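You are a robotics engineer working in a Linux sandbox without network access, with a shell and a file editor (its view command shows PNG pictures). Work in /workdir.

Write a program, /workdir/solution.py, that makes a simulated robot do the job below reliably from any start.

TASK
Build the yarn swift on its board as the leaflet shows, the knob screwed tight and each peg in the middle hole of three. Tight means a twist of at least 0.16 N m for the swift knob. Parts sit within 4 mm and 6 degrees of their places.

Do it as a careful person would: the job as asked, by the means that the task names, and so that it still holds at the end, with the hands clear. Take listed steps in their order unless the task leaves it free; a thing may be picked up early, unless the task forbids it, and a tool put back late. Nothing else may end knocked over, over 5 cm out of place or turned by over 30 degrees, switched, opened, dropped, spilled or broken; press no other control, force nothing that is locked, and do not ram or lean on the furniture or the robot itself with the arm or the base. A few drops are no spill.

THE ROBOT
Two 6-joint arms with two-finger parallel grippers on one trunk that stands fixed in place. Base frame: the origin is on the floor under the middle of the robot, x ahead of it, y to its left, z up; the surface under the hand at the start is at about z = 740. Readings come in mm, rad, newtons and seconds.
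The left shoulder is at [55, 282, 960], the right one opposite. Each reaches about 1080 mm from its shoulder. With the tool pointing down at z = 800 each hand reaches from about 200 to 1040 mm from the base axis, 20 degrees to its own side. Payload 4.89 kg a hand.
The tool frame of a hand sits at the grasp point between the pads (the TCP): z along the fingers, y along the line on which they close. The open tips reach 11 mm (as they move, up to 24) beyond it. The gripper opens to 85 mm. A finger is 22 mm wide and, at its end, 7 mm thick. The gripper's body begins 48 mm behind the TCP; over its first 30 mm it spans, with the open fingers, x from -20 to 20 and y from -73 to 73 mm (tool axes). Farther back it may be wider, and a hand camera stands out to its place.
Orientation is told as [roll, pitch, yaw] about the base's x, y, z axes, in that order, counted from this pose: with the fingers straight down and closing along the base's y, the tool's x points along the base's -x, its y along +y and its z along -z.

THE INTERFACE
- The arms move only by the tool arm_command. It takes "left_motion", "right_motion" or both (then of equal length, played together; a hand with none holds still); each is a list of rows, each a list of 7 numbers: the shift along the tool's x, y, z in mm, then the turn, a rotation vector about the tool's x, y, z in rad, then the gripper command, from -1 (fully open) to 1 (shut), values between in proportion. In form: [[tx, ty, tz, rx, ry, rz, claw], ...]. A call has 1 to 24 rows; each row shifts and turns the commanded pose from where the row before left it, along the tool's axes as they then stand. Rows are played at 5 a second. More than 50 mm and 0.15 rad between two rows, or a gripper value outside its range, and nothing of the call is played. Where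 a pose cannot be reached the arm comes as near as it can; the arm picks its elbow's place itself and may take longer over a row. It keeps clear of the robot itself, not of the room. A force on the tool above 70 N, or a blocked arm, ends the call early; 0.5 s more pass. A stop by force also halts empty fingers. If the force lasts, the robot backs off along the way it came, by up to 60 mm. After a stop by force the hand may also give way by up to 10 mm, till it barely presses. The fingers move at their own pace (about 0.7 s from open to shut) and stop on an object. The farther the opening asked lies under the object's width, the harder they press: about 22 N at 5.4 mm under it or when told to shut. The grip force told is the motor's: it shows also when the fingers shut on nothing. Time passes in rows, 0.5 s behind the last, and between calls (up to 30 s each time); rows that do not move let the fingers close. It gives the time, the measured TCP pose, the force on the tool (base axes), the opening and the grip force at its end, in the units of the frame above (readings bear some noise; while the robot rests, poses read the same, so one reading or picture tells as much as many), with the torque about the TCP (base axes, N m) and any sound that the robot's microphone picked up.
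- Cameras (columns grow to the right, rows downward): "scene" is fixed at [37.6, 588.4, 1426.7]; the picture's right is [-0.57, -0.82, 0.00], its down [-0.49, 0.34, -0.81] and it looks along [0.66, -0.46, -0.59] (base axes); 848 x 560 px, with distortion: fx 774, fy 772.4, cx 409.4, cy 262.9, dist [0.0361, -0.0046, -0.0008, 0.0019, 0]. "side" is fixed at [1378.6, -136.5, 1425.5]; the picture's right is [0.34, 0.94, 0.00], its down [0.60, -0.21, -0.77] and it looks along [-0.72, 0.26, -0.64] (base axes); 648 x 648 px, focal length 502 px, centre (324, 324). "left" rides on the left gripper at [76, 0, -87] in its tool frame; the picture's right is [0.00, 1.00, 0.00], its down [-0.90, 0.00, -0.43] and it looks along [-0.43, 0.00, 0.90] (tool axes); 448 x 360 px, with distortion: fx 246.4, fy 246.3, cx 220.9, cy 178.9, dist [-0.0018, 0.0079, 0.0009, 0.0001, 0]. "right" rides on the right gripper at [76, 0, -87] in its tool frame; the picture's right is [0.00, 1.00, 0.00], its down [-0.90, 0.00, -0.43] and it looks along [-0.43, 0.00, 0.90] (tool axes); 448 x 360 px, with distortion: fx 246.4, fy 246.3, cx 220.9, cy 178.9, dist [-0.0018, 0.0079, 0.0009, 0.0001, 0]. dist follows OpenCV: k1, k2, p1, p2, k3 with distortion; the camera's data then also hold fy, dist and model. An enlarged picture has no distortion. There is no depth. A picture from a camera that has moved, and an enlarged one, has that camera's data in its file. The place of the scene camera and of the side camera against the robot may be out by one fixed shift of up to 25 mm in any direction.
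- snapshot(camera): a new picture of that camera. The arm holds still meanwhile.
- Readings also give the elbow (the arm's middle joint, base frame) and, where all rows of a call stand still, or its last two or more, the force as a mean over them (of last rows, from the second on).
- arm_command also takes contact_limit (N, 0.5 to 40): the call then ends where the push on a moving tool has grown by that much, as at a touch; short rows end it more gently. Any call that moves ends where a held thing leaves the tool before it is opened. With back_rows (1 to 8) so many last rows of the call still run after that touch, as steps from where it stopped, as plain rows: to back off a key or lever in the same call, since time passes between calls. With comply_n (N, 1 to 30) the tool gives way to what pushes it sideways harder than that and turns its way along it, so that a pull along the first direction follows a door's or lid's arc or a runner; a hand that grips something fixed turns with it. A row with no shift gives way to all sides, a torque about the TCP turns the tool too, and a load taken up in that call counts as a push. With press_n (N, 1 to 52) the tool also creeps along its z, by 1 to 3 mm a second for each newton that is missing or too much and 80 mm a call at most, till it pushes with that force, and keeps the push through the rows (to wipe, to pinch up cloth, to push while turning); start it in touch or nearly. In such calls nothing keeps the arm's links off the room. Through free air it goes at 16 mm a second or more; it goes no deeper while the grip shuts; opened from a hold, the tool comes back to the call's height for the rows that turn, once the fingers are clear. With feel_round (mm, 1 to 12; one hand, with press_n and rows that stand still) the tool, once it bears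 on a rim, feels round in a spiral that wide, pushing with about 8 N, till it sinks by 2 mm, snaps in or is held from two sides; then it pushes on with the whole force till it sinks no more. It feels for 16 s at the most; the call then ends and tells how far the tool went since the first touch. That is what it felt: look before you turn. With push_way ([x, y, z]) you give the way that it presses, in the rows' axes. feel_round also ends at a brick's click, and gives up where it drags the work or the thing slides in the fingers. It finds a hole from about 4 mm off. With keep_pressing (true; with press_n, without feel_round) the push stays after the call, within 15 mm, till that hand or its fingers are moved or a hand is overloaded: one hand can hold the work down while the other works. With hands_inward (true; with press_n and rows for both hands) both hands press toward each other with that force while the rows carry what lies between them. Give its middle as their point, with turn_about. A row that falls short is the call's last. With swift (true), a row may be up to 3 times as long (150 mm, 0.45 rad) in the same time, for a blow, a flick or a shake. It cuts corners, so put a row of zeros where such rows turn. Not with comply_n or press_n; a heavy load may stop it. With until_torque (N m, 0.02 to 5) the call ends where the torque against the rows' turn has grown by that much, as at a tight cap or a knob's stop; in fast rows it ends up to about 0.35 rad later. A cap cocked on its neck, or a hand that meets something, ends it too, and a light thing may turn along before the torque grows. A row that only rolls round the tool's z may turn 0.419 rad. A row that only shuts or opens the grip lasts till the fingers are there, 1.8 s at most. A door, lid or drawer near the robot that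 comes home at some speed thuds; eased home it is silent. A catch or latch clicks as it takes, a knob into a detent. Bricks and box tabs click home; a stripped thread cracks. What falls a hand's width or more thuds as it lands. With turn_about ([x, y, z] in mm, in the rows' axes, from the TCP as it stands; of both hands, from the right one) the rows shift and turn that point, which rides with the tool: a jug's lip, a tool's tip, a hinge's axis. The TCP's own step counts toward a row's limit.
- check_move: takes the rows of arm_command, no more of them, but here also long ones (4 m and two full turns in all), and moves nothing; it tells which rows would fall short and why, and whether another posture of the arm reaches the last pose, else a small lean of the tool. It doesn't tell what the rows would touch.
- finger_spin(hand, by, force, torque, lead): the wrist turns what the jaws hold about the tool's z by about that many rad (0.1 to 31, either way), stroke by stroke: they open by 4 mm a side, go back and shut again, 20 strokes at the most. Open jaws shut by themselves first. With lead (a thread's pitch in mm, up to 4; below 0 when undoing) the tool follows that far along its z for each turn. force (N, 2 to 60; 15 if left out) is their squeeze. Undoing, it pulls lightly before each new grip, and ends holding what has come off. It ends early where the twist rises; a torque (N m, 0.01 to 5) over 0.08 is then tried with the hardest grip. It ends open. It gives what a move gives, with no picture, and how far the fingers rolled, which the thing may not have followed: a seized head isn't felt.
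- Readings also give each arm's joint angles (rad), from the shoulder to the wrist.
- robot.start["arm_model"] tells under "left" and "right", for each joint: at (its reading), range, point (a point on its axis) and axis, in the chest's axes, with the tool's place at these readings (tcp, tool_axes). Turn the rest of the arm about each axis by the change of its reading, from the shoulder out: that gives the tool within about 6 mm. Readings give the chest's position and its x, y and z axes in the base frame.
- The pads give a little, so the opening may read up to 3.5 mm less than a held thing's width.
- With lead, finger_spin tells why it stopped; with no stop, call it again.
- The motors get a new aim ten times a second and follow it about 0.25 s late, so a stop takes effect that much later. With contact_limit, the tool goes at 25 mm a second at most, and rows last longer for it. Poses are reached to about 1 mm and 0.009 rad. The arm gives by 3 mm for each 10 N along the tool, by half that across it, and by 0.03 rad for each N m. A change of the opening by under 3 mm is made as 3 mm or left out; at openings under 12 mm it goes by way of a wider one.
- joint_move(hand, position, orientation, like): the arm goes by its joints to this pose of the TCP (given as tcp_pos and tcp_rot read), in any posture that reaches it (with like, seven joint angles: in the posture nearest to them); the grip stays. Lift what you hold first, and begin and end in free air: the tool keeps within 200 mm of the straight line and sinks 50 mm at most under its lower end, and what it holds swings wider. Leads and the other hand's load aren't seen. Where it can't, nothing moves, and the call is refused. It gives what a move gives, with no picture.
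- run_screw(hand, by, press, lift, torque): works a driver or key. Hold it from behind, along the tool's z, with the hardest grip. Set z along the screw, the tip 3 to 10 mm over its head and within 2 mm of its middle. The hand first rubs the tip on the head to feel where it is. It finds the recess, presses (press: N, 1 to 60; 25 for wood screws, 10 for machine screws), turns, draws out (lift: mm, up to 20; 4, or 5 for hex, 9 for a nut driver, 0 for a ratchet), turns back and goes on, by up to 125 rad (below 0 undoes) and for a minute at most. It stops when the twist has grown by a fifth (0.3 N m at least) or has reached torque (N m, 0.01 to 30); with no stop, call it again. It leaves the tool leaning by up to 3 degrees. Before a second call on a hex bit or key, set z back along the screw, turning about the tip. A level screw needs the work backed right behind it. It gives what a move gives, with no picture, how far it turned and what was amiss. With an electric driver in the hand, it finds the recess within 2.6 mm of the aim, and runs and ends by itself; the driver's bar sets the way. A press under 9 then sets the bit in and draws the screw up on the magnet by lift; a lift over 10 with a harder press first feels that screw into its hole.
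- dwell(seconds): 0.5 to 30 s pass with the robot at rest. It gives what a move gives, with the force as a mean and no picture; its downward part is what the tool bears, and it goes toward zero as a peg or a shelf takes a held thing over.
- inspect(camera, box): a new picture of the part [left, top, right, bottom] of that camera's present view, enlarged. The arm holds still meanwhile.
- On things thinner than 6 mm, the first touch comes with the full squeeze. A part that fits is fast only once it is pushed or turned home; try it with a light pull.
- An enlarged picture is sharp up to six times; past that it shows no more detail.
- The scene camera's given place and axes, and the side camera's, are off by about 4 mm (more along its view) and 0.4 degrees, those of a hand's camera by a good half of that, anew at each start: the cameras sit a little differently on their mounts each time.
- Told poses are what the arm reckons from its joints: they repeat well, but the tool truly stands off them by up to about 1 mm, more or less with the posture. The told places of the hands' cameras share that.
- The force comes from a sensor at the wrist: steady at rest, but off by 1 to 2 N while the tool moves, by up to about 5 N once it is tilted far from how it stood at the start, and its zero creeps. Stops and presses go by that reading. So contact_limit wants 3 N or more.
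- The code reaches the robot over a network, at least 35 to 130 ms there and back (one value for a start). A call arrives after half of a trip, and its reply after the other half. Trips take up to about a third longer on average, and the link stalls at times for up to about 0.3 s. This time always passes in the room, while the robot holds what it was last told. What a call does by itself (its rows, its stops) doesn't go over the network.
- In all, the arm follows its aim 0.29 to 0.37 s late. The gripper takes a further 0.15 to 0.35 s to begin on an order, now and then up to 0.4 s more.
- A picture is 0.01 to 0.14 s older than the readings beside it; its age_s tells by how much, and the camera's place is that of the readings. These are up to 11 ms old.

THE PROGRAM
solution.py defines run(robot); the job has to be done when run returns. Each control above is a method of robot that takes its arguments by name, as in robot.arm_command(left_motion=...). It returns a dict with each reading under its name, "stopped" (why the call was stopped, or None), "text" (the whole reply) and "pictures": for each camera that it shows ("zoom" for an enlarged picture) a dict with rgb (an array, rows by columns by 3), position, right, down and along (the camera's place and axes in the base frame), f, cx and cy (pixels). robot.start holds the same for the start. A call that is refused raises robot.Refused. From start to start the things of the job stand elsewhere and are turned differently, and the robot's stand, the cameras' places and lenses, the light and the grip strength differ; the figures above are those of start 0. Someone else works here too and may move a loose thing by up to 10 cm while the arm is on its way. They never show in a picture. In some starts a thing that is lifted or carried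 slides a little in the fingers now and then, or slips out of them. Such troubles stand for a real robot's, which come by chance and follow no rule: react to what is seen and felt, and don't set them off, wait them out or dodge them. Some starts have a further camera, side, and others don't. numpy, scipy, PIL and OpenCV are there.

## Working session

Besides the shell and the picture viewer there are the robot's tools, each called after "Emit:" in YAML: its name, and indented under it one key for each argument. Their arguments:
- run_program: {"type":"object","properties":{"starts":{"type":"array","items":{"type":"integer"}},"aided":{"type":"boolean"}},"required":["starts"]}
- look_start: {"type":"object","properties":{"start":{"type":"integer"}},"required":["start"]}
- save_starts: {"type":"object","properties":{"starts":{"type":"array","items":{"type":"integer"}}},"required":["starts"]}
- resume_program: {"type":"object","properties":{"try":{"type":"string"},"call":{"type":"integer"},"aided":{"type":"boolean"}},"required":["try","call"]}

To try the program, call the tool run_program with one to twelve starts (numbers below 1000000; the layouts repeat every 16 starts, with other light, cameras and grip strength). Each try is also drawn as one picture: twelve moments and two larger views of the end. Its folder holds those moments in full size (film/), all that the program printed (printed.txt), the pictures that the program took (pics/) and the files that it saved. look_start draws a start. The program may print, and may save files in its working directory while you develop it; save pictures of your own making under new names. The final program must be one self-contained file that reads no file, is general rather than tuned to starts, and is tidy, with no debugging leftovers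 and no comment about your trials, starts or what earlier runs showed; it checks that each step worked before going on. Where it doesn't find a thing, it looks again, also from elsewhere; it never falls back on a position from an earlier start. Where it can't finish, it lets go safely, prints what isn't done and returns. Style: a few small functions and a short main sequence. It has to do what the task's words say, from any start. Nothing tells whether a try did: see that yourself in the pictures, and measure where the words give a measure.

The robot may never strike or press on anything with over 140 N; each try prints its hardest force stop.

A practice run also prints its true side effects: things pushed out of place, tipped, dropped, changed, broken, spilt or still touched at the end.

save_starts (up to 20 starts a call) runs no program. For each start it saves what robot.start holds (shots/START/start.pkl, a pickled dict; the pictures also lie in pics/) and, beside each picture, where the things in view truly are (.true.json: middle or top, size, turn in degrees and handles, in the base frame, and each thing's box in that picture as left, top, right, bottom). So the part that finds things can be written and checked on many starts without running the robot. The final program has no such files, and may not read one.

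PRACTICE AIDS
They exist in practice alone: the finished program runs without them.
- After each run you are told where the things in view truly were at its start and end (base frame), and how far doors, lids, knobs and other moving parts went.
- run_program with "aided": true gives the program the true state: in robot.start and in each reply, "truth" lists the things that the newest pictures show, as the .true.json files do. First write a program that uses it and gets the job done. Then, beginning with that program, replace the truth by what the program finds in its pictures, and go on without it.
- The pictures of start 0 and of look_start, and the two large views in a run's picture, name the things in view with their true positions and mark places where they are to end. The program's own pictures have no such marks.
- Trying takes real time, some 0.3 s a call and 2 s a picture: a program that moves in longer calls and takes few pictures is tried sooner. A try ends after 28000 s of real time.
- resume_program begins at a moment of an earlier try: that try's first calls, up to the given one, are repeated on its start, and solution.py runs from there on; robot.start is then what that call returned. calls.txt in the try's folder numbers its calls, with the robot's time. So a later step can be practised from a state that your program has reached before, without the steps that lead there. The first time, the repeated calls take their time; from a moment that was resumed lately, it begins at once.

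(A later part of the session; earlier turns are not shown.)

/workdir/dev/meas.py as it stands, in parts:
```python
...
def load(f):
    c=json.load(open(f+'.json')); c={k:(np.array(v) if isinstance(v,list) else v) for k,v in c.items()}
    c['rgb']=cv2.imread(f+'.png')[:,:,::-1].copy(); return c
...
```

View /workdir/v/m.png

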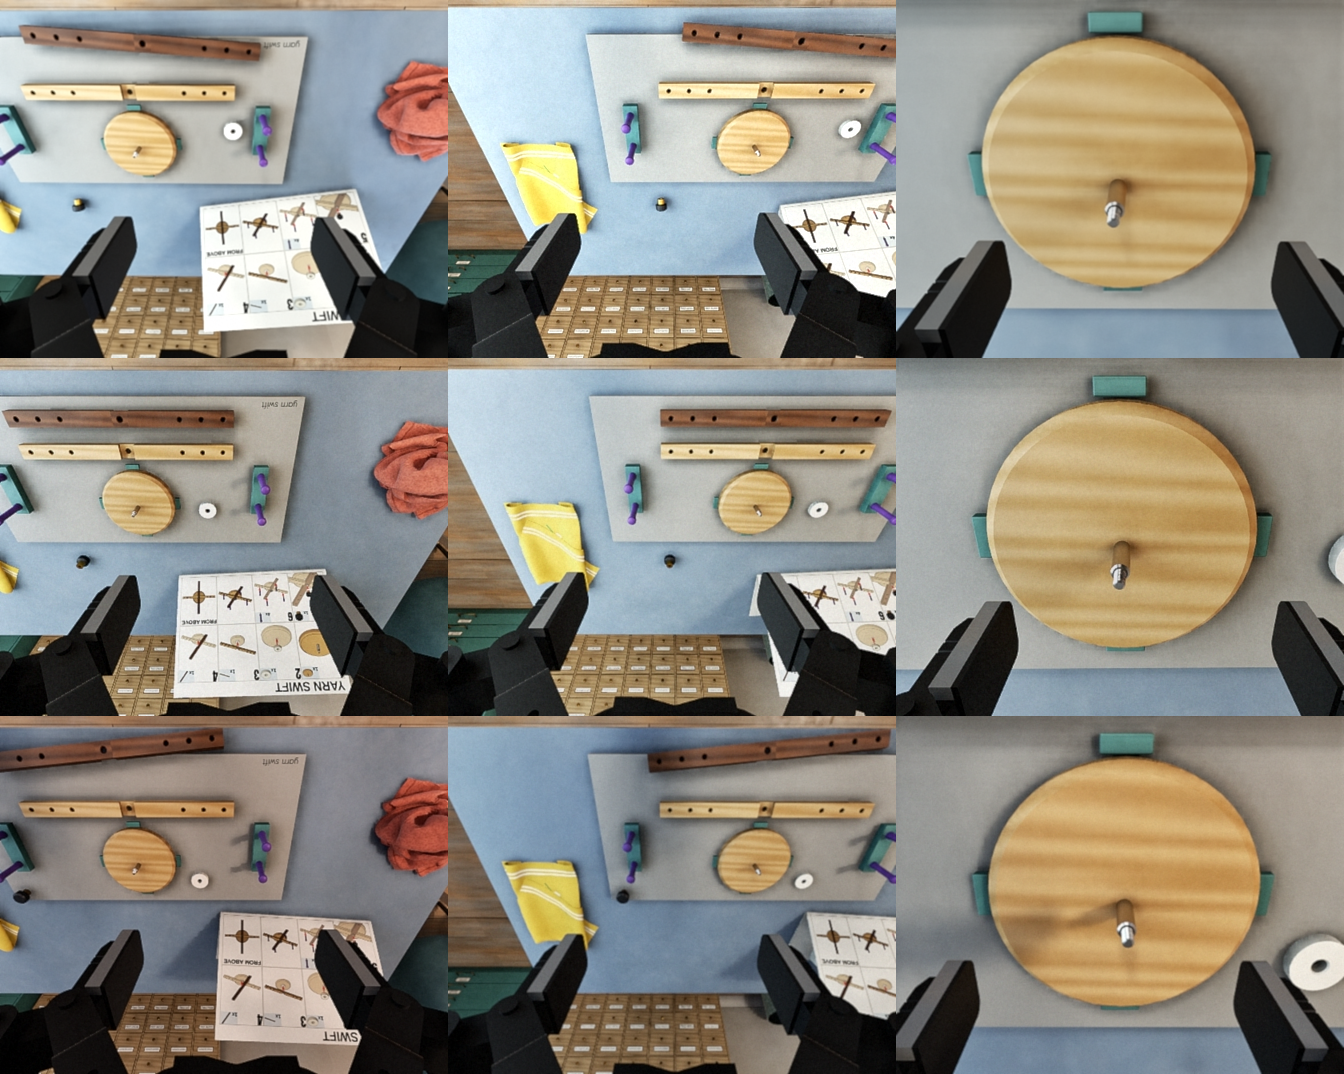

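View /workdir/start0/pics/000_side.png

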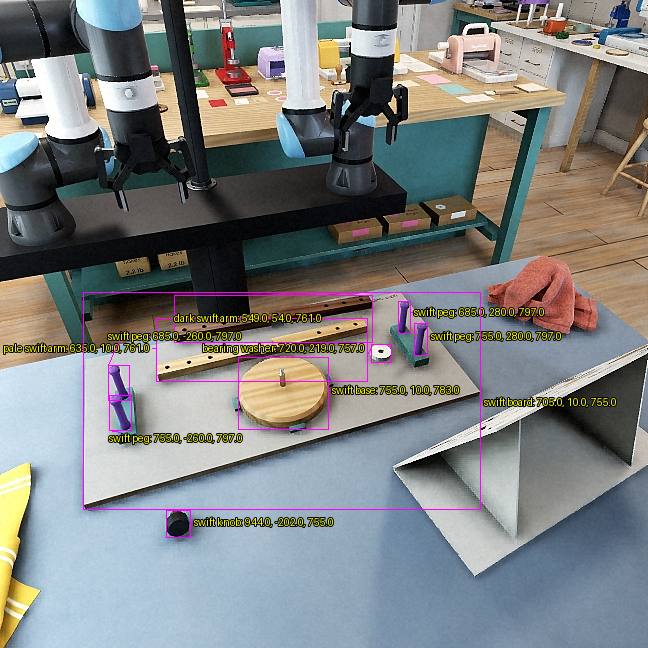

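```bash
cd /workdir; cat dev/e4.py dev/e5.py dev/e6.py; for r in 006 007 008; do echo == $r; cut -c1-260 runs/${r}_start13/printed.txt | head -30; done; cut -c1-100 runs/005_start13/calls.txt | tail -42
```

```text
def run(robot):
    L,H=Hand(robot,'left'),Hand(robot,'right')
    H.say('start'); t=time.time()
    def roll(a,dz=0,**kw):
        n=int(np.ceil(abs(a)/kw.pop('per',0.4)))
        return H.rows([[0,0,dz/n,0,0,a/n,H.claw]]*n,**kw)
    H.grip(42); roll(-8*0.6283); H.go([705,-39.5,834]); H.grip(0); H.say('regrip')
    roll(5*0.6283,dz=0.5); H.say('turn'); tr(H,'knob','base','dark')
    H.grip(42); roll(-5*0.6283); H.go([705,-39.5,833.5]); H.grip(0); H.say('regrip')
    H.rows([[0,0,1.5,0,0,0,1]]*4); H.say('press')
    for k in range(30):
        roll(0.15,per=0.075); H.say('tight'); tr(H,'knob','base','dark')
        if abs(H.m[2])>0.3: break
    print(time.time()-t)
    H.take(robot.dwell(seconds=1)); H.say('dwell')
    for k in range(8):
        roll(-0.04,per=0.04); H.say('undo'); tr(H,'knob','base','dark')
    for k in range(12):
        roll(0.06,per=0.06); H.say('tight'); tr(H,'knob','base','dark')
        if abs(H.m[2])>0.3: break
    H.rows([[0,0,-1.5,0,0,0,1]]*4); H.say('unpress')
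    H.grip(50); H.go([705,-40,920]); H.go([600,-300,1000],down()); tr(H,'knob','base','dark','pale')
    L.go([705,230,900],down()); L.grip(40); L.go([705,230,835],down()); L.go([705,230,835],down()); L.grip(0); L.say('peg')
    L.go([705,230,845],step=2); L.say('pull'); L.go([705,230,900]); L.say('up'); look(L,[705,230,850],70)
    L.go([705,110,900],down()); L.go([705,110,889],down()); L.say('hover'); look(L,[705,110,820],70)
    for k in range(12):
        L.go(L.p+[0,0,-2.2],step=1); L.say('down')
        if L.f[2]>3: tr(L,'peg','base','pale')
        if L.f[2]>10: break
    look(L,[705,110,810],70)
    L.grip(40); L.go([705,110,940]); tr(L,'peg','base','pale')
def onz(c,u,v,z):
    d=c['along']+(u-c['cx'])/c['f']*c['right']+(v-c['cy'])/c.get('fy',c['f'])*c['down']
    return c['position']+d*(z-c['position'][2])/d[2]
def hole(h,P):
    h.robot.dwell(seconds=0.5)
    c=look(h,P,40)['pictures']['zoom']; g=cv2.GaussianBlur(c['rgb'].astype(np.float32),(0,0),2)
    m=((g[...,0]-g[...,2])<0.5*np.median(g[130:230,170:280,0]-g[130:230,170:280,2])).astype(np.uint8)
    n,lab,st,ce=cv2.connectedComponentsWithStats(m)
    k=min([k for k in range(1,n) if st[k,4]>300],key=lambda k:np.linalg.norm(ce[k]-[224,180]))
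    return onz(c,*ce[k],801)
def run(robot):
    L,H=Hand(robot,'left'),Hand(robot,'right')
    H.go([705,-40,920]); H.go([600,-300,1000],down()); tr(H,'knob','base','dark','pale')
    for src,dst,off in (([705,230],[707,110],[0,0]),([635,230],[707,150],[1.5,0])):
        L.go([dst[0]+76,dst[1],900],down()); P=hole(L,[*dst,802])-[0.5,1.6,0]; print('hole',P)
        L.go([*src,900],down()); L.grip(40); L.go([*src,835],down()); L.go([*src,835],down()); L.grip(0); L.say('peg')
        L.go([*src,900]); L.say('up'); look(L,[*src,850],70)
        x,y=P[:2]+off
        L.go([x,y,900],down()); L.go([x,y,886],down()); L.go([x,y,886],down()); L.say('hover'); look(L,[x,y,820],70)
        for k in range(12):
            L.rows([[0,0,1,0,0,0,1]]*2); L.say('down')
            if L.f[2]>2: tr(L,'base','pale')
            if L.f[2]>6.5: break
        look(L,[x,y,810],70); tr(L,'peg')
        L.rows([[0,0,-1,0,0,0,1]]*3); L.say('back');tr(L,'peg','pale')
        L.rows([[0,0,-1,0,0,0,1]]*3); L.say('back');tr(L,'peg','pale')
        L.rows([[0,0,-1,0,0,0,1]]*3); L.say('back');tr(L,'peg','pale')
        L.grip(40); L.go([x,y,940]); tr(L,'peg','base','pale')
def run(robot):
    L,H=Hand(robot,'left'),Hand(robot,'right')
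    things={}; log=[]
    def note(r):
        for t in r['truth']:
            if 'size' in t: things[(t['name'],tuple(t['centre']))]=t
    def keep(tag,h,r):
        note(r); log.append((tag,h.name,{k:v for k,v in r['pictures']['zoom'].items()},h.p,h.R,h.w))
    note(robot.start)
    pale=[t for t in things.values() if 'pale' in t['name']][0]
    S=np.array(pale['centre'])+[120,0,0]
    for h,s in ((L,1),(H,-1)):
        h.go([S[0]-175,S[1]+s*190,1190],down(0,10))
    for h in (L,H):
        h.take(robot.dwell(seconds=0.5))
        keep('wide',h,robot.inspect(camera=h.name,box=[0,0,448,360]))
        keep('fingers',h,robot.inspect(camera=h.name,box=[70,150,370,360]))
    get=lambda n:[np.array(t['centre']) for t in things.values() if n in t['name']]
    for h in (L,H):
        keep('base',h,look(h,S,75))
        keep('dark',h,look(h,get('dark')[0],130))
        for k in get('knob'): keep('knob',h,look(h,k,38))
    keep('washer',L,look(L,get('washer')[0],38))
    pegs=sorted(get('peg'),key=lambda p:(p[1],p[0]))
    keep('peg',L,look(L,pegs[-1],38)); keep('peg',H,look(H,pegs[0],38))
    h,o,s=(L,H,1) if S[1]>0 else (H,L,-1)
    o.go([450,-s*420,1100],down())
    lean=max(0,(np.hypot(S[0]-60,abs(S[1])-420)-895)/4)
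    for yaw in (0,-s*90):
        h.go([S[0]-20,S[1]+s*10,880],down(yaw)); h.take(robot.dwell(seconds=0.5))
        keep('base close',h,look(h,S,150)); keep('spindle',h,look(h,S+[0,0,35],38))
    d=get('dark')[0]
    h.go(d+[0,s*30,85],down(-s*90)); h.take(robot.dwell(seconds=0.5))
    keep('dark close',h,look(h,d+[0,s*50,0],120))
    keep('fingers',h,robot.inspect(camera=h.name,box=[70,150,370,360]))
    keep('finger',h,robot.inspect(camera=h.name,box=[40,205,160,320]))
    pickle.dump((log,list(things.values())),open('log.pkl','wb'))
== 006
start right t 77.6 p [705.1 -39.8 841.1] rot [0.002, 0.0, -0.001] w 31.3 g 41.7 f [ 0.  -0.1 -1.2] m [0.01, 0.01, 0.01] q7 0.354 ['stopped in row 8 (right hand): the force on the tool changed by as much as was asked; the commanded pose now l']
first right t 80.2 p [704.9 -39.6 840.7] rot [0.0, 0.002, -2.398] w 31.3 g 42.1 f [-0.6 -0.5  2.8] m [0.06, 0.0, 0.03] q7 2.751 []
  T wift knob 705.0 -39.0 825.0 yaw -172.0 tilt 0;  T wift base 705.0 -39.0 783.0 yaw -90.0 tilt 0;
regrip right t 86.4 p [705.2 -39.4 839.1] rot [0.002, 0.003, 2.629] w 31.5 g 41.6 f [ 0.1 -0.3  0.7] m [-0.03, 0.04, -0.04] q7 -2.274 []
turn right t 92.6 p [705.2 -39.2 838.1] rot [0.002, 0.001, -2.403] w 31.5 g 41.7 f [ 0.  -0.8  3.2] m [0.1, 0.01, 0.02] q7 2.758 []
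  T swift arm 705.0 -39.0 793.0 yaw 0.0 tilt 0;  T wift knob 705.0 -39.0 824.0 yaw -100.0 tilt 0;  T wift base 705.0 -39.0 783.0 yaw -90.0 tilt 0;
32.42275905609131
regrip right t 99.2 p [705.1 -39.5 837.1] rot [0.0, -0.001, 2.627] w 31.5 g 42.0 f [0.3 0.6 0.8] m [0.03, -0.04, -0.02] q7 -2.274 []
turn right t 105.0 p [705.1 -39.2 836.3] rot [0.002, 0.001, -2.4] w 31.5 g 41.4 f [ 0.1 -0.7  4.9] m [0.08, 0.13, 0.02] q7 2.752 []
  T swift arm 705.0 -39.0 793.0 yaw 0.0 tilt 0;  T wift knob 705.0 -39.0 823.0 yaw -28.0 tilt 0;  T wift base 705.0 -39.0 783.0 yaw -90.0 tilt 0;
56.43568563461304
regrip right t 112.1 p [705.3 -39.4 834.4] rot [0.0, 0.002, 2.628] w 31.5 g 42.1 f [-0.7 -1.5  0.2] m [0.15, -0.06, 0.0] q7 -2.276 []
turn right t 117.5 p [705.2 -39.6 833.8] rot [0.0, 0.003, -2.402] w 31.5 g 41.4 f [-1.6 -0.9  4.6] m [-0.03, -0.04, 0.04] q7 2.754 []
  T swift arm 705.0 -39.0 793.0 yaw 0.0 tilt 0;  T wift knob 705.0 -39.0 822.0 yaw 44.0 tilt 0;  T wift base 705.0 -39.0 783.0 yaw -90.0 tilt 0;
79.83743834495544
regrip right t 124.6 p [705.4 -39.1 832.1] rot [-0.002, 0.0, 2.629] w 31.5 g 42.1 f [0.  0.2 0.9] m [0.02, -0.04, -0.02] q7 -2.276 []
turn right t 129.9 p [705.3 -39.3 831.4] rot [0.0, 0.0, -2.398] w 31.5 g 41.4 f [-0.5 -1.   3.8] m [0.12, -0.05, 0.01] q7 2.751 []
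  T swift arm 705.0 -39.0 793.0 yaw 0.0 tilt 0;  T wift knob 705.0 -39.0 822.0 yaw 116.0 tilt 0;  T wift base 705.0 -39.0 783.0 yaw -90.0 tilt 0;
104.51996088027954
regrip right t 135.9 p [705.5 -39.4 830.4] rot [-0.004, 0.003, 2.628] w 31.3 g 42.3 f [ 0.  -0.4  0.9] m [-0.01, 0.02, 0.02] q7 -2.276 []
turn right t 139.4 p [705.4 -39.1 829.7] rot [-0.002, 0.001, -2.402] w 31.3 g 41.8 f [-0.7 -0.6  3.4] m [0.34, 0.04, 0.02] q7 2.754 []
  T swift arm 705.0 -39.0 793.0 yaw 0.0 tilt 0;  T wift knob 705.0 -39.0 821.0 yaw -173.0 tilt 0;  T wift base 705.0 -39.0 783.0 yaw -90.0 tilt 0;
122.08241081237793
regrip right t 146.0 p [705.6 -39.4 828.4] rot [-0.002, 0.001, 2.63] w 31.3 g 41.7 f [-0.3  0.3  0.3] m [-0.05, -0.06, -0.03] q7 -2.278 []
turn right t 150.9 p [705.5 -39.1 827.6] rot [-0.002, 0.002, -2.402] w 31.3 g 42.3 f [-0.2  0.2  2.4] m [0.23, 0.03, 0.02] q7 2.754 []
  T swift arm 705.0 -39.0 793.0 yaw 0.0 tilt 0;  T wift knob 705.0 -39.0 820.0 yaw -101.0 tilt 0;  T wift base 705.0 -39.0 783.0 yaw -90.0 tilt 0;
142.95184564590454
regrip right t 157.5 p [705.4 -39.3 826.2] rot [-0.002, 0.001, 2.63] w 31.5 g 41.7 f [0.2 0.  0.7] m [-0.06, 0.01, 0.02] q7 -2.278 []
turn right t 160.8 p [705.2 -39.1 825.7] rot [0.0, 0.002, -0.807] w 31.5 g 42.4 f [-0.1 -0.8  0.9] m [0.11, -0.01, -0.13] q7 1.159 ['stopped in row 10 (right hand): the torque grew by the amount asked; the commanded pose is now the measured on']
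  T swift arm 705.0 -39.0 793.0 yaw -55.0 tilt 0;  T wift knob 705.0 -39.0 819.0 yaw 62.0 tilt 0;  T wift base 705.0 -39.0 783.0 yaw -90.0 tilt 0;
== 007
start right t 211.7 p [705.4 -39.3 838.5] rot [0.003, 0.0, -2.269] w 45.6 g 0.1 f [ 0.  -0.7  0.2] m [0.09, 0.02, 0.0] q7 2.623 ['fingers rolled: 15.708', 'strokes: 6']
regrip right t 219.5 p [704.6 -39.9 834. ] rot [0.0, -0.002, 2.756] w 31.5 g 41.6 f [ 0.  -0.1 -0.3] m [0.02, -0.02, 0.02] q7 -2.403 []
turn right t 221.8 p [704.9 -40.3 833.5] rot [0.0, -0.002, -0.384] w 31.5 g 41.5 f [-0.4 -1.1 -0.2] m [0.05, -0.08, 0.02] q7 0.737 []
  T swift arm 704.0 -39.0 793.0 yaw -1.0 tilt 0;  T wift knob 704.0 -40.0 820.0 yaw 16.0 tilt 0;  T wift base 704.0 -40.0 783.0 yaw -91.0 tilt 0;
regrip right t 227.7 p [705.  -39.5 834. ] rot [-0.003, 0.002, 2.758] w 31.5 g 41.7 f [-0.6 -1.   0.1] m [0.04, -0.08, -0.03] q7 -2.405 []
press right t 229.2 p [705.  -39.5 834. ] rot [-0.003, 0.002, 2.758] w 31.5 g 41.2 f [-3.3 -2.1 12. ] m [-0.01, 0.06, 0.0] q7 -2.405 []
tight right t 230.3 p [705.  -39.5 834. ] rot [-0.005, 0.003, 2.611] w 31.5 g 41.7 f [-3.6 -1.8 11.9] m [-0.06, 0.08, 0.03] q7 -2.258 []
  T swift arm 705.0 -39.0 793.0 yaw -1.0 tilt 0;  T wift knob 705.0 -39.0 820.0 yaw 8.0 tilt 0;  T wift base 705.0 -39.0 783.0 yaw -91.0 tilt 0;
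tight right t 231.5 p [705.  -39.5 834. ] rot [-0.007, 0.004, 2.461] w 31.5 g 41.9 f [-3.6 -2.2 12.5] m [-0.01, 0.06, 0.03] q7 -2.108 []
  T swift arm 705.0 -39.0 793.0 yaw -1.0 tilt 0;  T wift knob 705.0 -39.0 820.0 yaw -1.0 tilt 0;  T wift base 705.0 -39.0 783.0 yaw -91.0 tilt 0;
tight right t 232.7 p [705.1 -39.4 833.9] rot [-0.007, 0.004, 2.313] w 31.5 g 41.7 f [-3.3 -2.  10.4] m [0.01, -0.13, 0.03] q7 -1.958 []
  T swift arm 705.0 -39.0 793.0 yaw -1.0 tilt 0;  T wift knob 705.0 -39.0 819.0 yaw -10.0 tilt 0;  T wift base 705.0 -39.0 783.0 yaw -91.0 tilt 0;
tight right t 233.9 p [705.1 -39.4 833.9] rot [-0.007, 0.005, 2.161] w 31.5 g 41.2 f [-3.6 -2.1 11.1] m [0.09, -0.1, 0.05] q7 -1.806 []
  T swift arm 705.0 -39.0 793.0 yaw -1.0 tilt 0;  T wift knob 705.0 -39.0 819.0 yaw -18.0 tilt 0;  T wift base 705.0 -39.0 783.0 yaw -91.0 tilt 0;
tight right t 235.1 p [705.1 -39.3 833.9] rot [-0.008, 0.007, 2.011] w 31.5 g 41.6 f [-3.8 -1.6 11.9] m [-0.02, 0.06, 0.02] q7 -1.656 []
  T swift arm 705.0 -39.0 793.0 yaw -1.0 tilt 0;  T wift knob 705.0 -39.0 819.0 yaw -27.0 tilt 0;  T wift base 705.0 -39.0 783.0 yaw -91.0 tilt 0;
tight right t 236.3 p [705.2 -39.3 833.8] rot [-0.007, 0.005, 1.86] w 31.5 g 41.9 f [-4.5 -1.7 11.5] m [0.04, -0.16, 0.04] q7 -1.504 []
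  T swift arm 705.0 -39.0 793.0 yaw -1.0 tilt 0;  T wift knob 705.0 -39.0 819.0 yaw -36.0 tilt 0;  T wift base 705.0 -39.0 783.0 yaw -91.0 tilt 0;
tight right t 237.5 p [705.2 -39.3 833.8] rot [-0.007, 0.005, 1.712] w 31.5 g 41.3 f [-3.2 -1.7 11.8] m [0.0, 0.16, 0.04] q7 -1.356 []
  T swift arm 705.0 -39.0 793.0 yaw -1.0 tilt 0;  T wift knob 705.0 -39.0 819.0 yaw -44.0 tilt 0;  T wift base 705.0 -39.0 783.0 yaw -91.0 tilt 0;
tight right t 238.7 p [705.3 -39.3 833.8] rot [-0.005, 0.004, 1.562] w 31.5 g 41.2 f [-2.7 -1.5 12. ] m [0.01, 0.15, 0.02] q7 -1.208 []
  T swift arm 705.0 -39.0 793.0 yaw -1.0 tilt 0;  T wift knob 705.0 -39.0 819.0 yaw -53.0 tilt 0;  T wift base 705.0 -39.0 783.0 yaw -91.0 tilt 0;
tight right t 239.9 p [705.3 -39.3 833.8] rot [-0.004, 0.002, 1.412] w 31.5 g 42.0 f [-2.4 -1.6 12. ] m [0.0, 0.17, 0.03] q7 -1.058 []
  T swift arm 705.0 -39.0 793.0 yaw -1.0 tilt 0;  T wift knob 705.0 -39.0 819.0 yaw -62.0 tilt 0;  T wift base 705.0 -39.0 783.0 yaw -91.0 tilt 0;
tight right t 241.1 p [705.3 -39.3 833.8] rot [-0.004, 0.002, 1.258] w 31.5 g 41.9 f [-2.9 -2.  12. ] m [0.09, 0.08, 0.02] q7 -0.906 []
  T swift arm 705.0 -39.0 793.0 yaw -1.0 tilt 0;  T wift knob 705.0 -39.0 819.0 yaw -71.0 tilt 0;  T wift base 705.0 -39.0 783.0 yaw -91.0 tilt 0;
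tight right t 242.3 p [705.3 -39.3 833.8] rot [-0.002, 0.0, 1.11] w 31.5 g 41.7 f [-2.7 -1.5 12. ] m [-0.02, 0.08, 0.03] q7 -0.757 []
  T swift arm 705.0 -39.0 793.0 yaw -1.0 tilt 0;  T wift knob 705.0 -39.0 819.0 yaw -79.0 tilt 0;  T wift base 705.0 -39.0 783.0 yaw -91.0 tilt 0;
tight right t 243.5 p [705.3 -39.3 833.7] rot [0.0, -0.002, 0.962] w 31.3 g 42.2 f [-2.2 -1.8 12.1] m [0.02, 0.15, 0.04] q7 -0.609 []
  T swift arm 705.0 -39.0 793.0 yaw -1.0 tilt 0;  T wift knob 705.0 -39.0 819.0 yaw -88.0 tilt 0;  T wift base 705.0 -39.0 783.0 yaw -91.0 tilt 0;
== 008
  T swift arm 705.0 -39.0 793.0 yaw -91.0 tilt 0;  T swift arm 705.0 -39.0 793.0 yaw -1.0 tilt 0;  T wift knob 705.0 -39.0 820.0 yaw -164.0 tilt 0;  T wift base 705.0 -39.0 783.0 yaw -91.0 tilt 0;
hole [706.9  111.61 801.  ]
peg left t 228.7 p [705.2 230.3 834.6] rot [-0.002, 0.005, -0.005] w 17.6 g 41.6 f [0.  0.1 0. ] m [-0.02, 0.01, 0.0] q7 0.08 []
up left t 229.8 p [704.3 230.2 900.4] rot [-0.002, 0.007, -0.005] w 17.6 g 41.7 f [ 0.8  0.1 -0.9] m [-0.01, 0.13, -0.02] q7 0.08 []
hover left t 234.7 p [707.4 111.4 886.6] rot [0.002, -0.002, 0.003] w 17.6 g 41.6 f [ 0.3  0.4 -1.2] m [-0.05, 0.05, 0.0] q7 0.262 []
down left t 235.9 p [707.3 111.3 884.3] rot [0.002, -0.002, 0.003] w 17.6 g 41.8 f [ 0.4 -0.3 -0.3] m [0.05, 0.08, 0.0] q7 0.262 []
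down left t 236.9 p [707.3 111.2 882.7] rot [0.002, -0.002, 0.003] w 17.6 g 41.7 f [ 0.1 -0.4  0.1] m [0.05, 0.02, 0.01] q7 0.262 []
down left t 238.1 p [707.3 111.2 880.4] rot [0.002, -0.002, 0.003] w 17.6 g 41.6 f [ 0.1 -0.2  0.1] m [0.01, 0.04, 0.01] q7 0.262 []
down left t 239.2 p [707.5 111.2 878.2] rot [0.002, -0.002, 0.003] w 17.6 g 41.9 f [ 0.   0.3 -0.4] m [-0.05, 0.0, 0.01] q7 0.262 []
down left t 240.2 p [707.1 111.  876.5] rot [0.002, -0.002, 0.003] w 17.6 g 42.1 f [-0.6  0.  -0.8] m [0.01, -0.07, 0.0] q7 0.262 []
down left t 241.3 p [707.2 111.2 874.5] rot [0.002, -0.002, 0.003] w 17.6 g 41.4 f [ 0.1 -0.2 -0.9] m [0.02, 0.02, 0.0] q7 0.262 []
down left t 242.4 p [707.3 111.  872.3] rot [0.002, -0.002, 0.003] w 17.6 g 42.3 f [ 0.1 -0.3 -0.2] m [0.04, 0.01, 0.0] q7 0.262 []
down left t 243.5 p [707.2 111.1 870.1] rot [0.002, -0.002, 0.003] w 17.6 g 41.5 f [-0.1 -0.5 -0.2] m [0.06, -0.01, -0.01] q7 0.262 []
down left t 244.6 p [707.1 111.1 868.1] rot [0.002, -0.002, 0.003] w 17.6 g 41.8 f [ 0.2 -0.7  0.1] m [0.09, 0.03, 0.01] q7 0.262 []
down left t 245.7 p [707.1 111.  866.1] rot [0.002, -0.002, 0.003] w 17.6 g 41.4 f [ 0.3 -0.6  0.4] m [0.09, 0.07, 0.01] q7 0.262 []
down left t 247.0 p [707.4 111.2 864.7] rot [-0.003, -0.005, -0.004] w 17.6 g 41.9 f [ 0.   0.8 -0.2] m [0.03, -0.01, 0.01] q7 0.251 []
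down left t 248.1 p [707.3 111.4 862.6] rot [-0.005, -0.005, -0.005] w 17.6 g 41.8 f [-0.2  0.4  0.1] m [0.05, -0.03, 0.0] q7 0.251 []
  T swift peg 635.0 230.0 797.0 yaw -90.0 tilt 0;  T swift peg 708.0 111.0 826.0 yaw -90.0 tilt 1;  T swift peg 635.0 -310.0 797.0 yaw -90.0 tilt 0;  T swift peg 705.0 -310.0 797.0 yaw -90.0 tilt 0;
back left t 249.6 p [707.1 111.3 865.3] rot [-0.005, -0.005, -0.005] w 17.6 g 41.3 f [ 0.2  0.  -0.2] m [-0.01, 0.05, -0.01] q7 0.251 []
  T swift arm 705.0 -39.0 793.0 yaw -91.0 tilt 1;  T swift peg 635.0 230.0 797.0 yaw -90.0 tilt 0;  T swift peg 708.0 111.0 828.0 yaw -90.0 tilt 1;  T swift peg 635.0 -310.0 797.0 yaw -90.0 tilt 0;  T swift peg 705.0 -310.0 797.0 yaw -90.0 tilt 0;
back left t 251.0 p [707.  111.4 868.5] rot [-0.005, -0.005, -0.005] w 17.6 g 42.2 f [ 0.4 -0.5 -0.7] m [0.06, 0.06, -0.01] q7 0.251 []
  T swift arm 705.0 -39.0 793.0 yaw -91.0 tilt 0;  T swift peg 635.0 230.0 797.0 yaw -90.0 tilt 0;  T swift peg 707.0 111.0 832.0 yaw -90.0 tilt 1;  T swift peg 635.0 -310.0 797.0 yaw -90.0 tilt 0;  T swift peg 705.0 -310.0 797.0 yaw -90.0 tilt 0;
back left t 252.4 p [707.  111.2 871.6] rot [-0.005, -0.005, -0.005] w 17.6 g 41.8 f [ 0.4 -0.5 -0.6] m [0.07, 0.07, 0.0] q7 0.251 []
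  T swift arm 705.0 -39.0 793.0 yaw -91.0 tilt 0;  T swift peg 635.0 230.0 797.0 yaw -90.0 tilt 0;  T swift peg 708.0 111.0 834.0 yaw -90.0 tilt 1;  T swift peg 635.0 -310.0 797.0 yaw -90.0 tilt 0;  T swift peg 705.0 -310.0 797.0 yaw -90.0 tilt 0;
  T swift arm 705.0 -39.0 793.0 yaw -94.0 tilt 0;  T swift peg 635.0 230.0 797.0 yaw -90.0 tilt 0;  T swift peg 716.0 110.0 829.0 yaw -87.0 tilt 0;  T swift peg 635.0 -310.0 797.0 yaw -90.0 tilt 0;  T swift peg 705.0 -310.0 797.0 yaw -90.0 tilt 0;  T wift base
hole [697.87 151.57 801.  ]
peg left t 263.5 p [635.6 230.2 834.9] rot [0.002, -0.001, 0.004] w 17.6 g 41.8 f [-0.3  0.7  0. ] m [-0.1, -0.03, 0.0] q7 0.099 []
up left t 264.6 p [634.5 230.8 899.8] rot [0.002, 0.0, 0.004] w 17.6 g 41.7 f [ 0.4 -0.6 -1.1] m [0.09, 0.06, -0.01] q7 0.099 []
hover left t 267.8 p [699.6 151.8 886.3] rot [0.005, 0.002, -0.005] w 17.6 g 41.8 f [0.2 0.2 0.1] m [-0.02, 0.05, 0.0] q7 0.199 []
down left t 269.0 p [698.9 151.8 883.8] rot [0.005, 0.002, -0.005] w 17.6 g 41.3 f [ 0.1 -0.2 -0.3] m [0.03, 0.01, 0.01] q7 0.201 []
28 38.5 s arm_command
29 39.5 s arm_command
30 39.6 s snapshot
31 41.3 s arm_command
32 42.6 s arm_command
33 43.5 s arm_command
34 45.0 s arm_command
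35 46.3 s arm_command
36 49.4 s arm_command
37 50.9 s arm_command
38 51.8 s arm_command
39 51.9 s snapshot
40 52.0 s snapshot
41 56.5 s arm_command
42 56.6 s inspect
43 58.1 s arm_command
44 59.4 s arm_command
45 59.4 s snapshot
46 62.3 s arm_command
47 65.2 s arm_command
48 66.7 s arm_command
49 67.8 s arm_command
50 67.8 s inspect
51 69.0 s arm_command
52 69.8 s arm_command
53 71.5 s arm_command
54 72.8 s arm_command
55 74.5 s arm_command
56 75.4 s arm_command
57 75.5 s inspect
58 77.6 s arm_command
59 77.7 s inspect
60 77.8 s snapshot
61 145.3 s finger_spin
62 145.3 s snapshot
63 145.4 s inspect
64 211.7 s finger_spin
65 211.8 s snapshot
66 211.9 s inspect
67 286.0 s finger_spin
68 286.1 s snapshot
69 286.1 s inspect
```

```bash
cd /workdir; python - <<'E'
import json,glob
for n in sorted(int(p.split('/')[-1]) for p in glob.glob('shots/*')):
    T={}
    for f in glob.glob(f'shots/{n}/pics/*.true.json'):
        for t in json.load(open(f))['things']: T[t['name']]=t
    g=lambda k:(*[int(v) for v in T[k]['centre']],int(T[k]['yaw']),T[k]['tilt']) if k in T else None
    print(n,n%16,g('swift base'),g('swift knob'),g('bearing washer'),g('dark swift arm'))
E
```

```text
0 0 (755, 10, 783, -90, 0) (944, -202, 755, 121, 66) (720, 219, 757, -146, 0) (549, 54, 761, -94, 0)
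1 1 (805, -40, 783, -90, 0) (894, -345, 768, -118, 0) (856, 93, 757, -56, 0) (585, -60, 760, 95, 20)
2 2 None (1086, -133, 756, 102, 180) (921, 215, 757, 41, 0) (725, 60, 761, -90, 0)
3 3 None (830, -69, 768, 38, 0) (735, 324, 757, -76, 0) (575, 110, 761, -90, 0)
4 4 (855, 110, 783, -90, 0) (920, -40, 768, -90, 0) (909, 325, 757, -80, 0) (675, 110, 761, -90, 0)
5 5 None (957, -269, 768, 87, 0) (796, 209, 757, 100, 0) (675, 10, 761, -90, 0)
6 6 None (948, -308, 768, 29, 0) (864, 110, 757, 103, 0) (646, -115, 761, 95, 0)
7 7 (855, -40, 783, -90, 0) (947, -254, 768, -154, 0) (870, 151, 757, -169, 0) (675, -40, 761, -90, 0)
8 8 None (995, -65, 756, 117, 0) (797, 279, 757, -121, 0) (675, 110, 761, -90, 0)
9 9 (805, 110, 783, -90, 0) (890, -74, 768, 61, 0) (757, 262, 757, 140, 0) (625, 110, 761, -90, 0)
10 10 (805, -90, 783, -90, 0) (873, -311, 768, -168, 0) (761, 53, 757, 121, 0) (625, -90, 761, -90, 0)
11 11 (755, 110, 783, -90, 0) (960, -25, 756, -159, 180) (703, 240, 757, 111, 0) (575, 110, 761, -90, 0)
12 12 (755, -40, 783, -90, 0) (833, -304, 768, 77, 0) (764, 91, 757, 161, 0) (575, -40, 761, -90, 0)
13 13 (705, -40, 783, -90, 0) (807, -180, 768, -34, 0) (724, 94, 757, -38, 0) (525, -40, 761, -90, 0)
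14 14 (805, -40, 783, -90, 0) (970, -177, 754, 63, 67) (798, 109, 757, -46, 0) (625, -40, 761, -90, 0)
15 15 None (960, -103, 768, 47, 0) (873, 259, 757, -41, 0) (675, 60, 761, -90, 0)
16 0 (755, 10, 783, -90, 0) (944, -202, 755, 121, 66) (720, 219, 757, -146, 0) (549, 54, 761, -94, 0)
17 1 None (894, -345, 768, -118, 0) (856, 93, 757, -56, 0) (585, -60, 760, 95, 20)
18 2 None (1086, -133, 756, 102, 180) (921, 215, 757, 41, 0) (725, 60, 761, -90, 0)
27 11 (755, 110, 783, -90, 0) (960, -25, 756, -159, 180) (703, 240, 757, 111, 0) (575, 110, 761, -90, 0)
30 14 (805, -40, 783, -90, 0) (970, -177, 754, 63, 67) (798, 109, 757, -46, 0) (625, -40, 761, -90, 0)
32 0 (755, 10, 783, -90, 0) (944, -202, 755, 121, 66) (720, 219, 757, -146, 0) (549, 54, 761, -94, 0)
33 1 (805, -40, 783, -90, 0) (894, -345, 768, -118, 0) (856, 93, 757, -56, 0) (585, -60, 760, 95, 20)
34 2 None (1086, -133, 756, 102, 180) (921, 215, 757, 41, 0) (725, 60, 761, -90, 0)
43 11 (755, 110, 783, -90, 0) (960, -25, 756, -159, 180) (703, 240, 757, 111, 0) (575, 110, 761, -90, 0)
46 14 (805, -40, 783, -90, 0) (970, -177, 754, 63, 67) (798, 109, 757, -46, 0) (625, -40, 761, -90, 0)
48 0 (755, 10, 783, -90, 0) (944, -202, 755, 121, 66) (720, 219, 757, -146, 0) (549, 54, 761, -94, 0)
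49 1 None (894, -345, 768, -118, 0) (856, 93, 757, -56, 0) (585, -60, 760, 95, 20)
50 2 (905, 60, 783, -90, 0) (1086, -133, 756, 102, 180) (921, 215, 757, 41, 0) (725, 60, 761, -90, 0)
1000 8 (855, 110, 783, -90, 0) (995, -65, 756, 117, 0) (797, 279, 757, -121, 0) (675, 110, 761, -90, 0)
1001 9 (805, 110, 783, -90, 0) (890, -74, 768, 61, 0) (757, 262, 757, 140, 0) (625, 110, 761, -90, 0)
1002 10 (805, -90, 783, -90, 0) (873, -311, 768, -167, 0) (761, 53, 757, 121, 0) (625, -90, 761, -90, 0)
```

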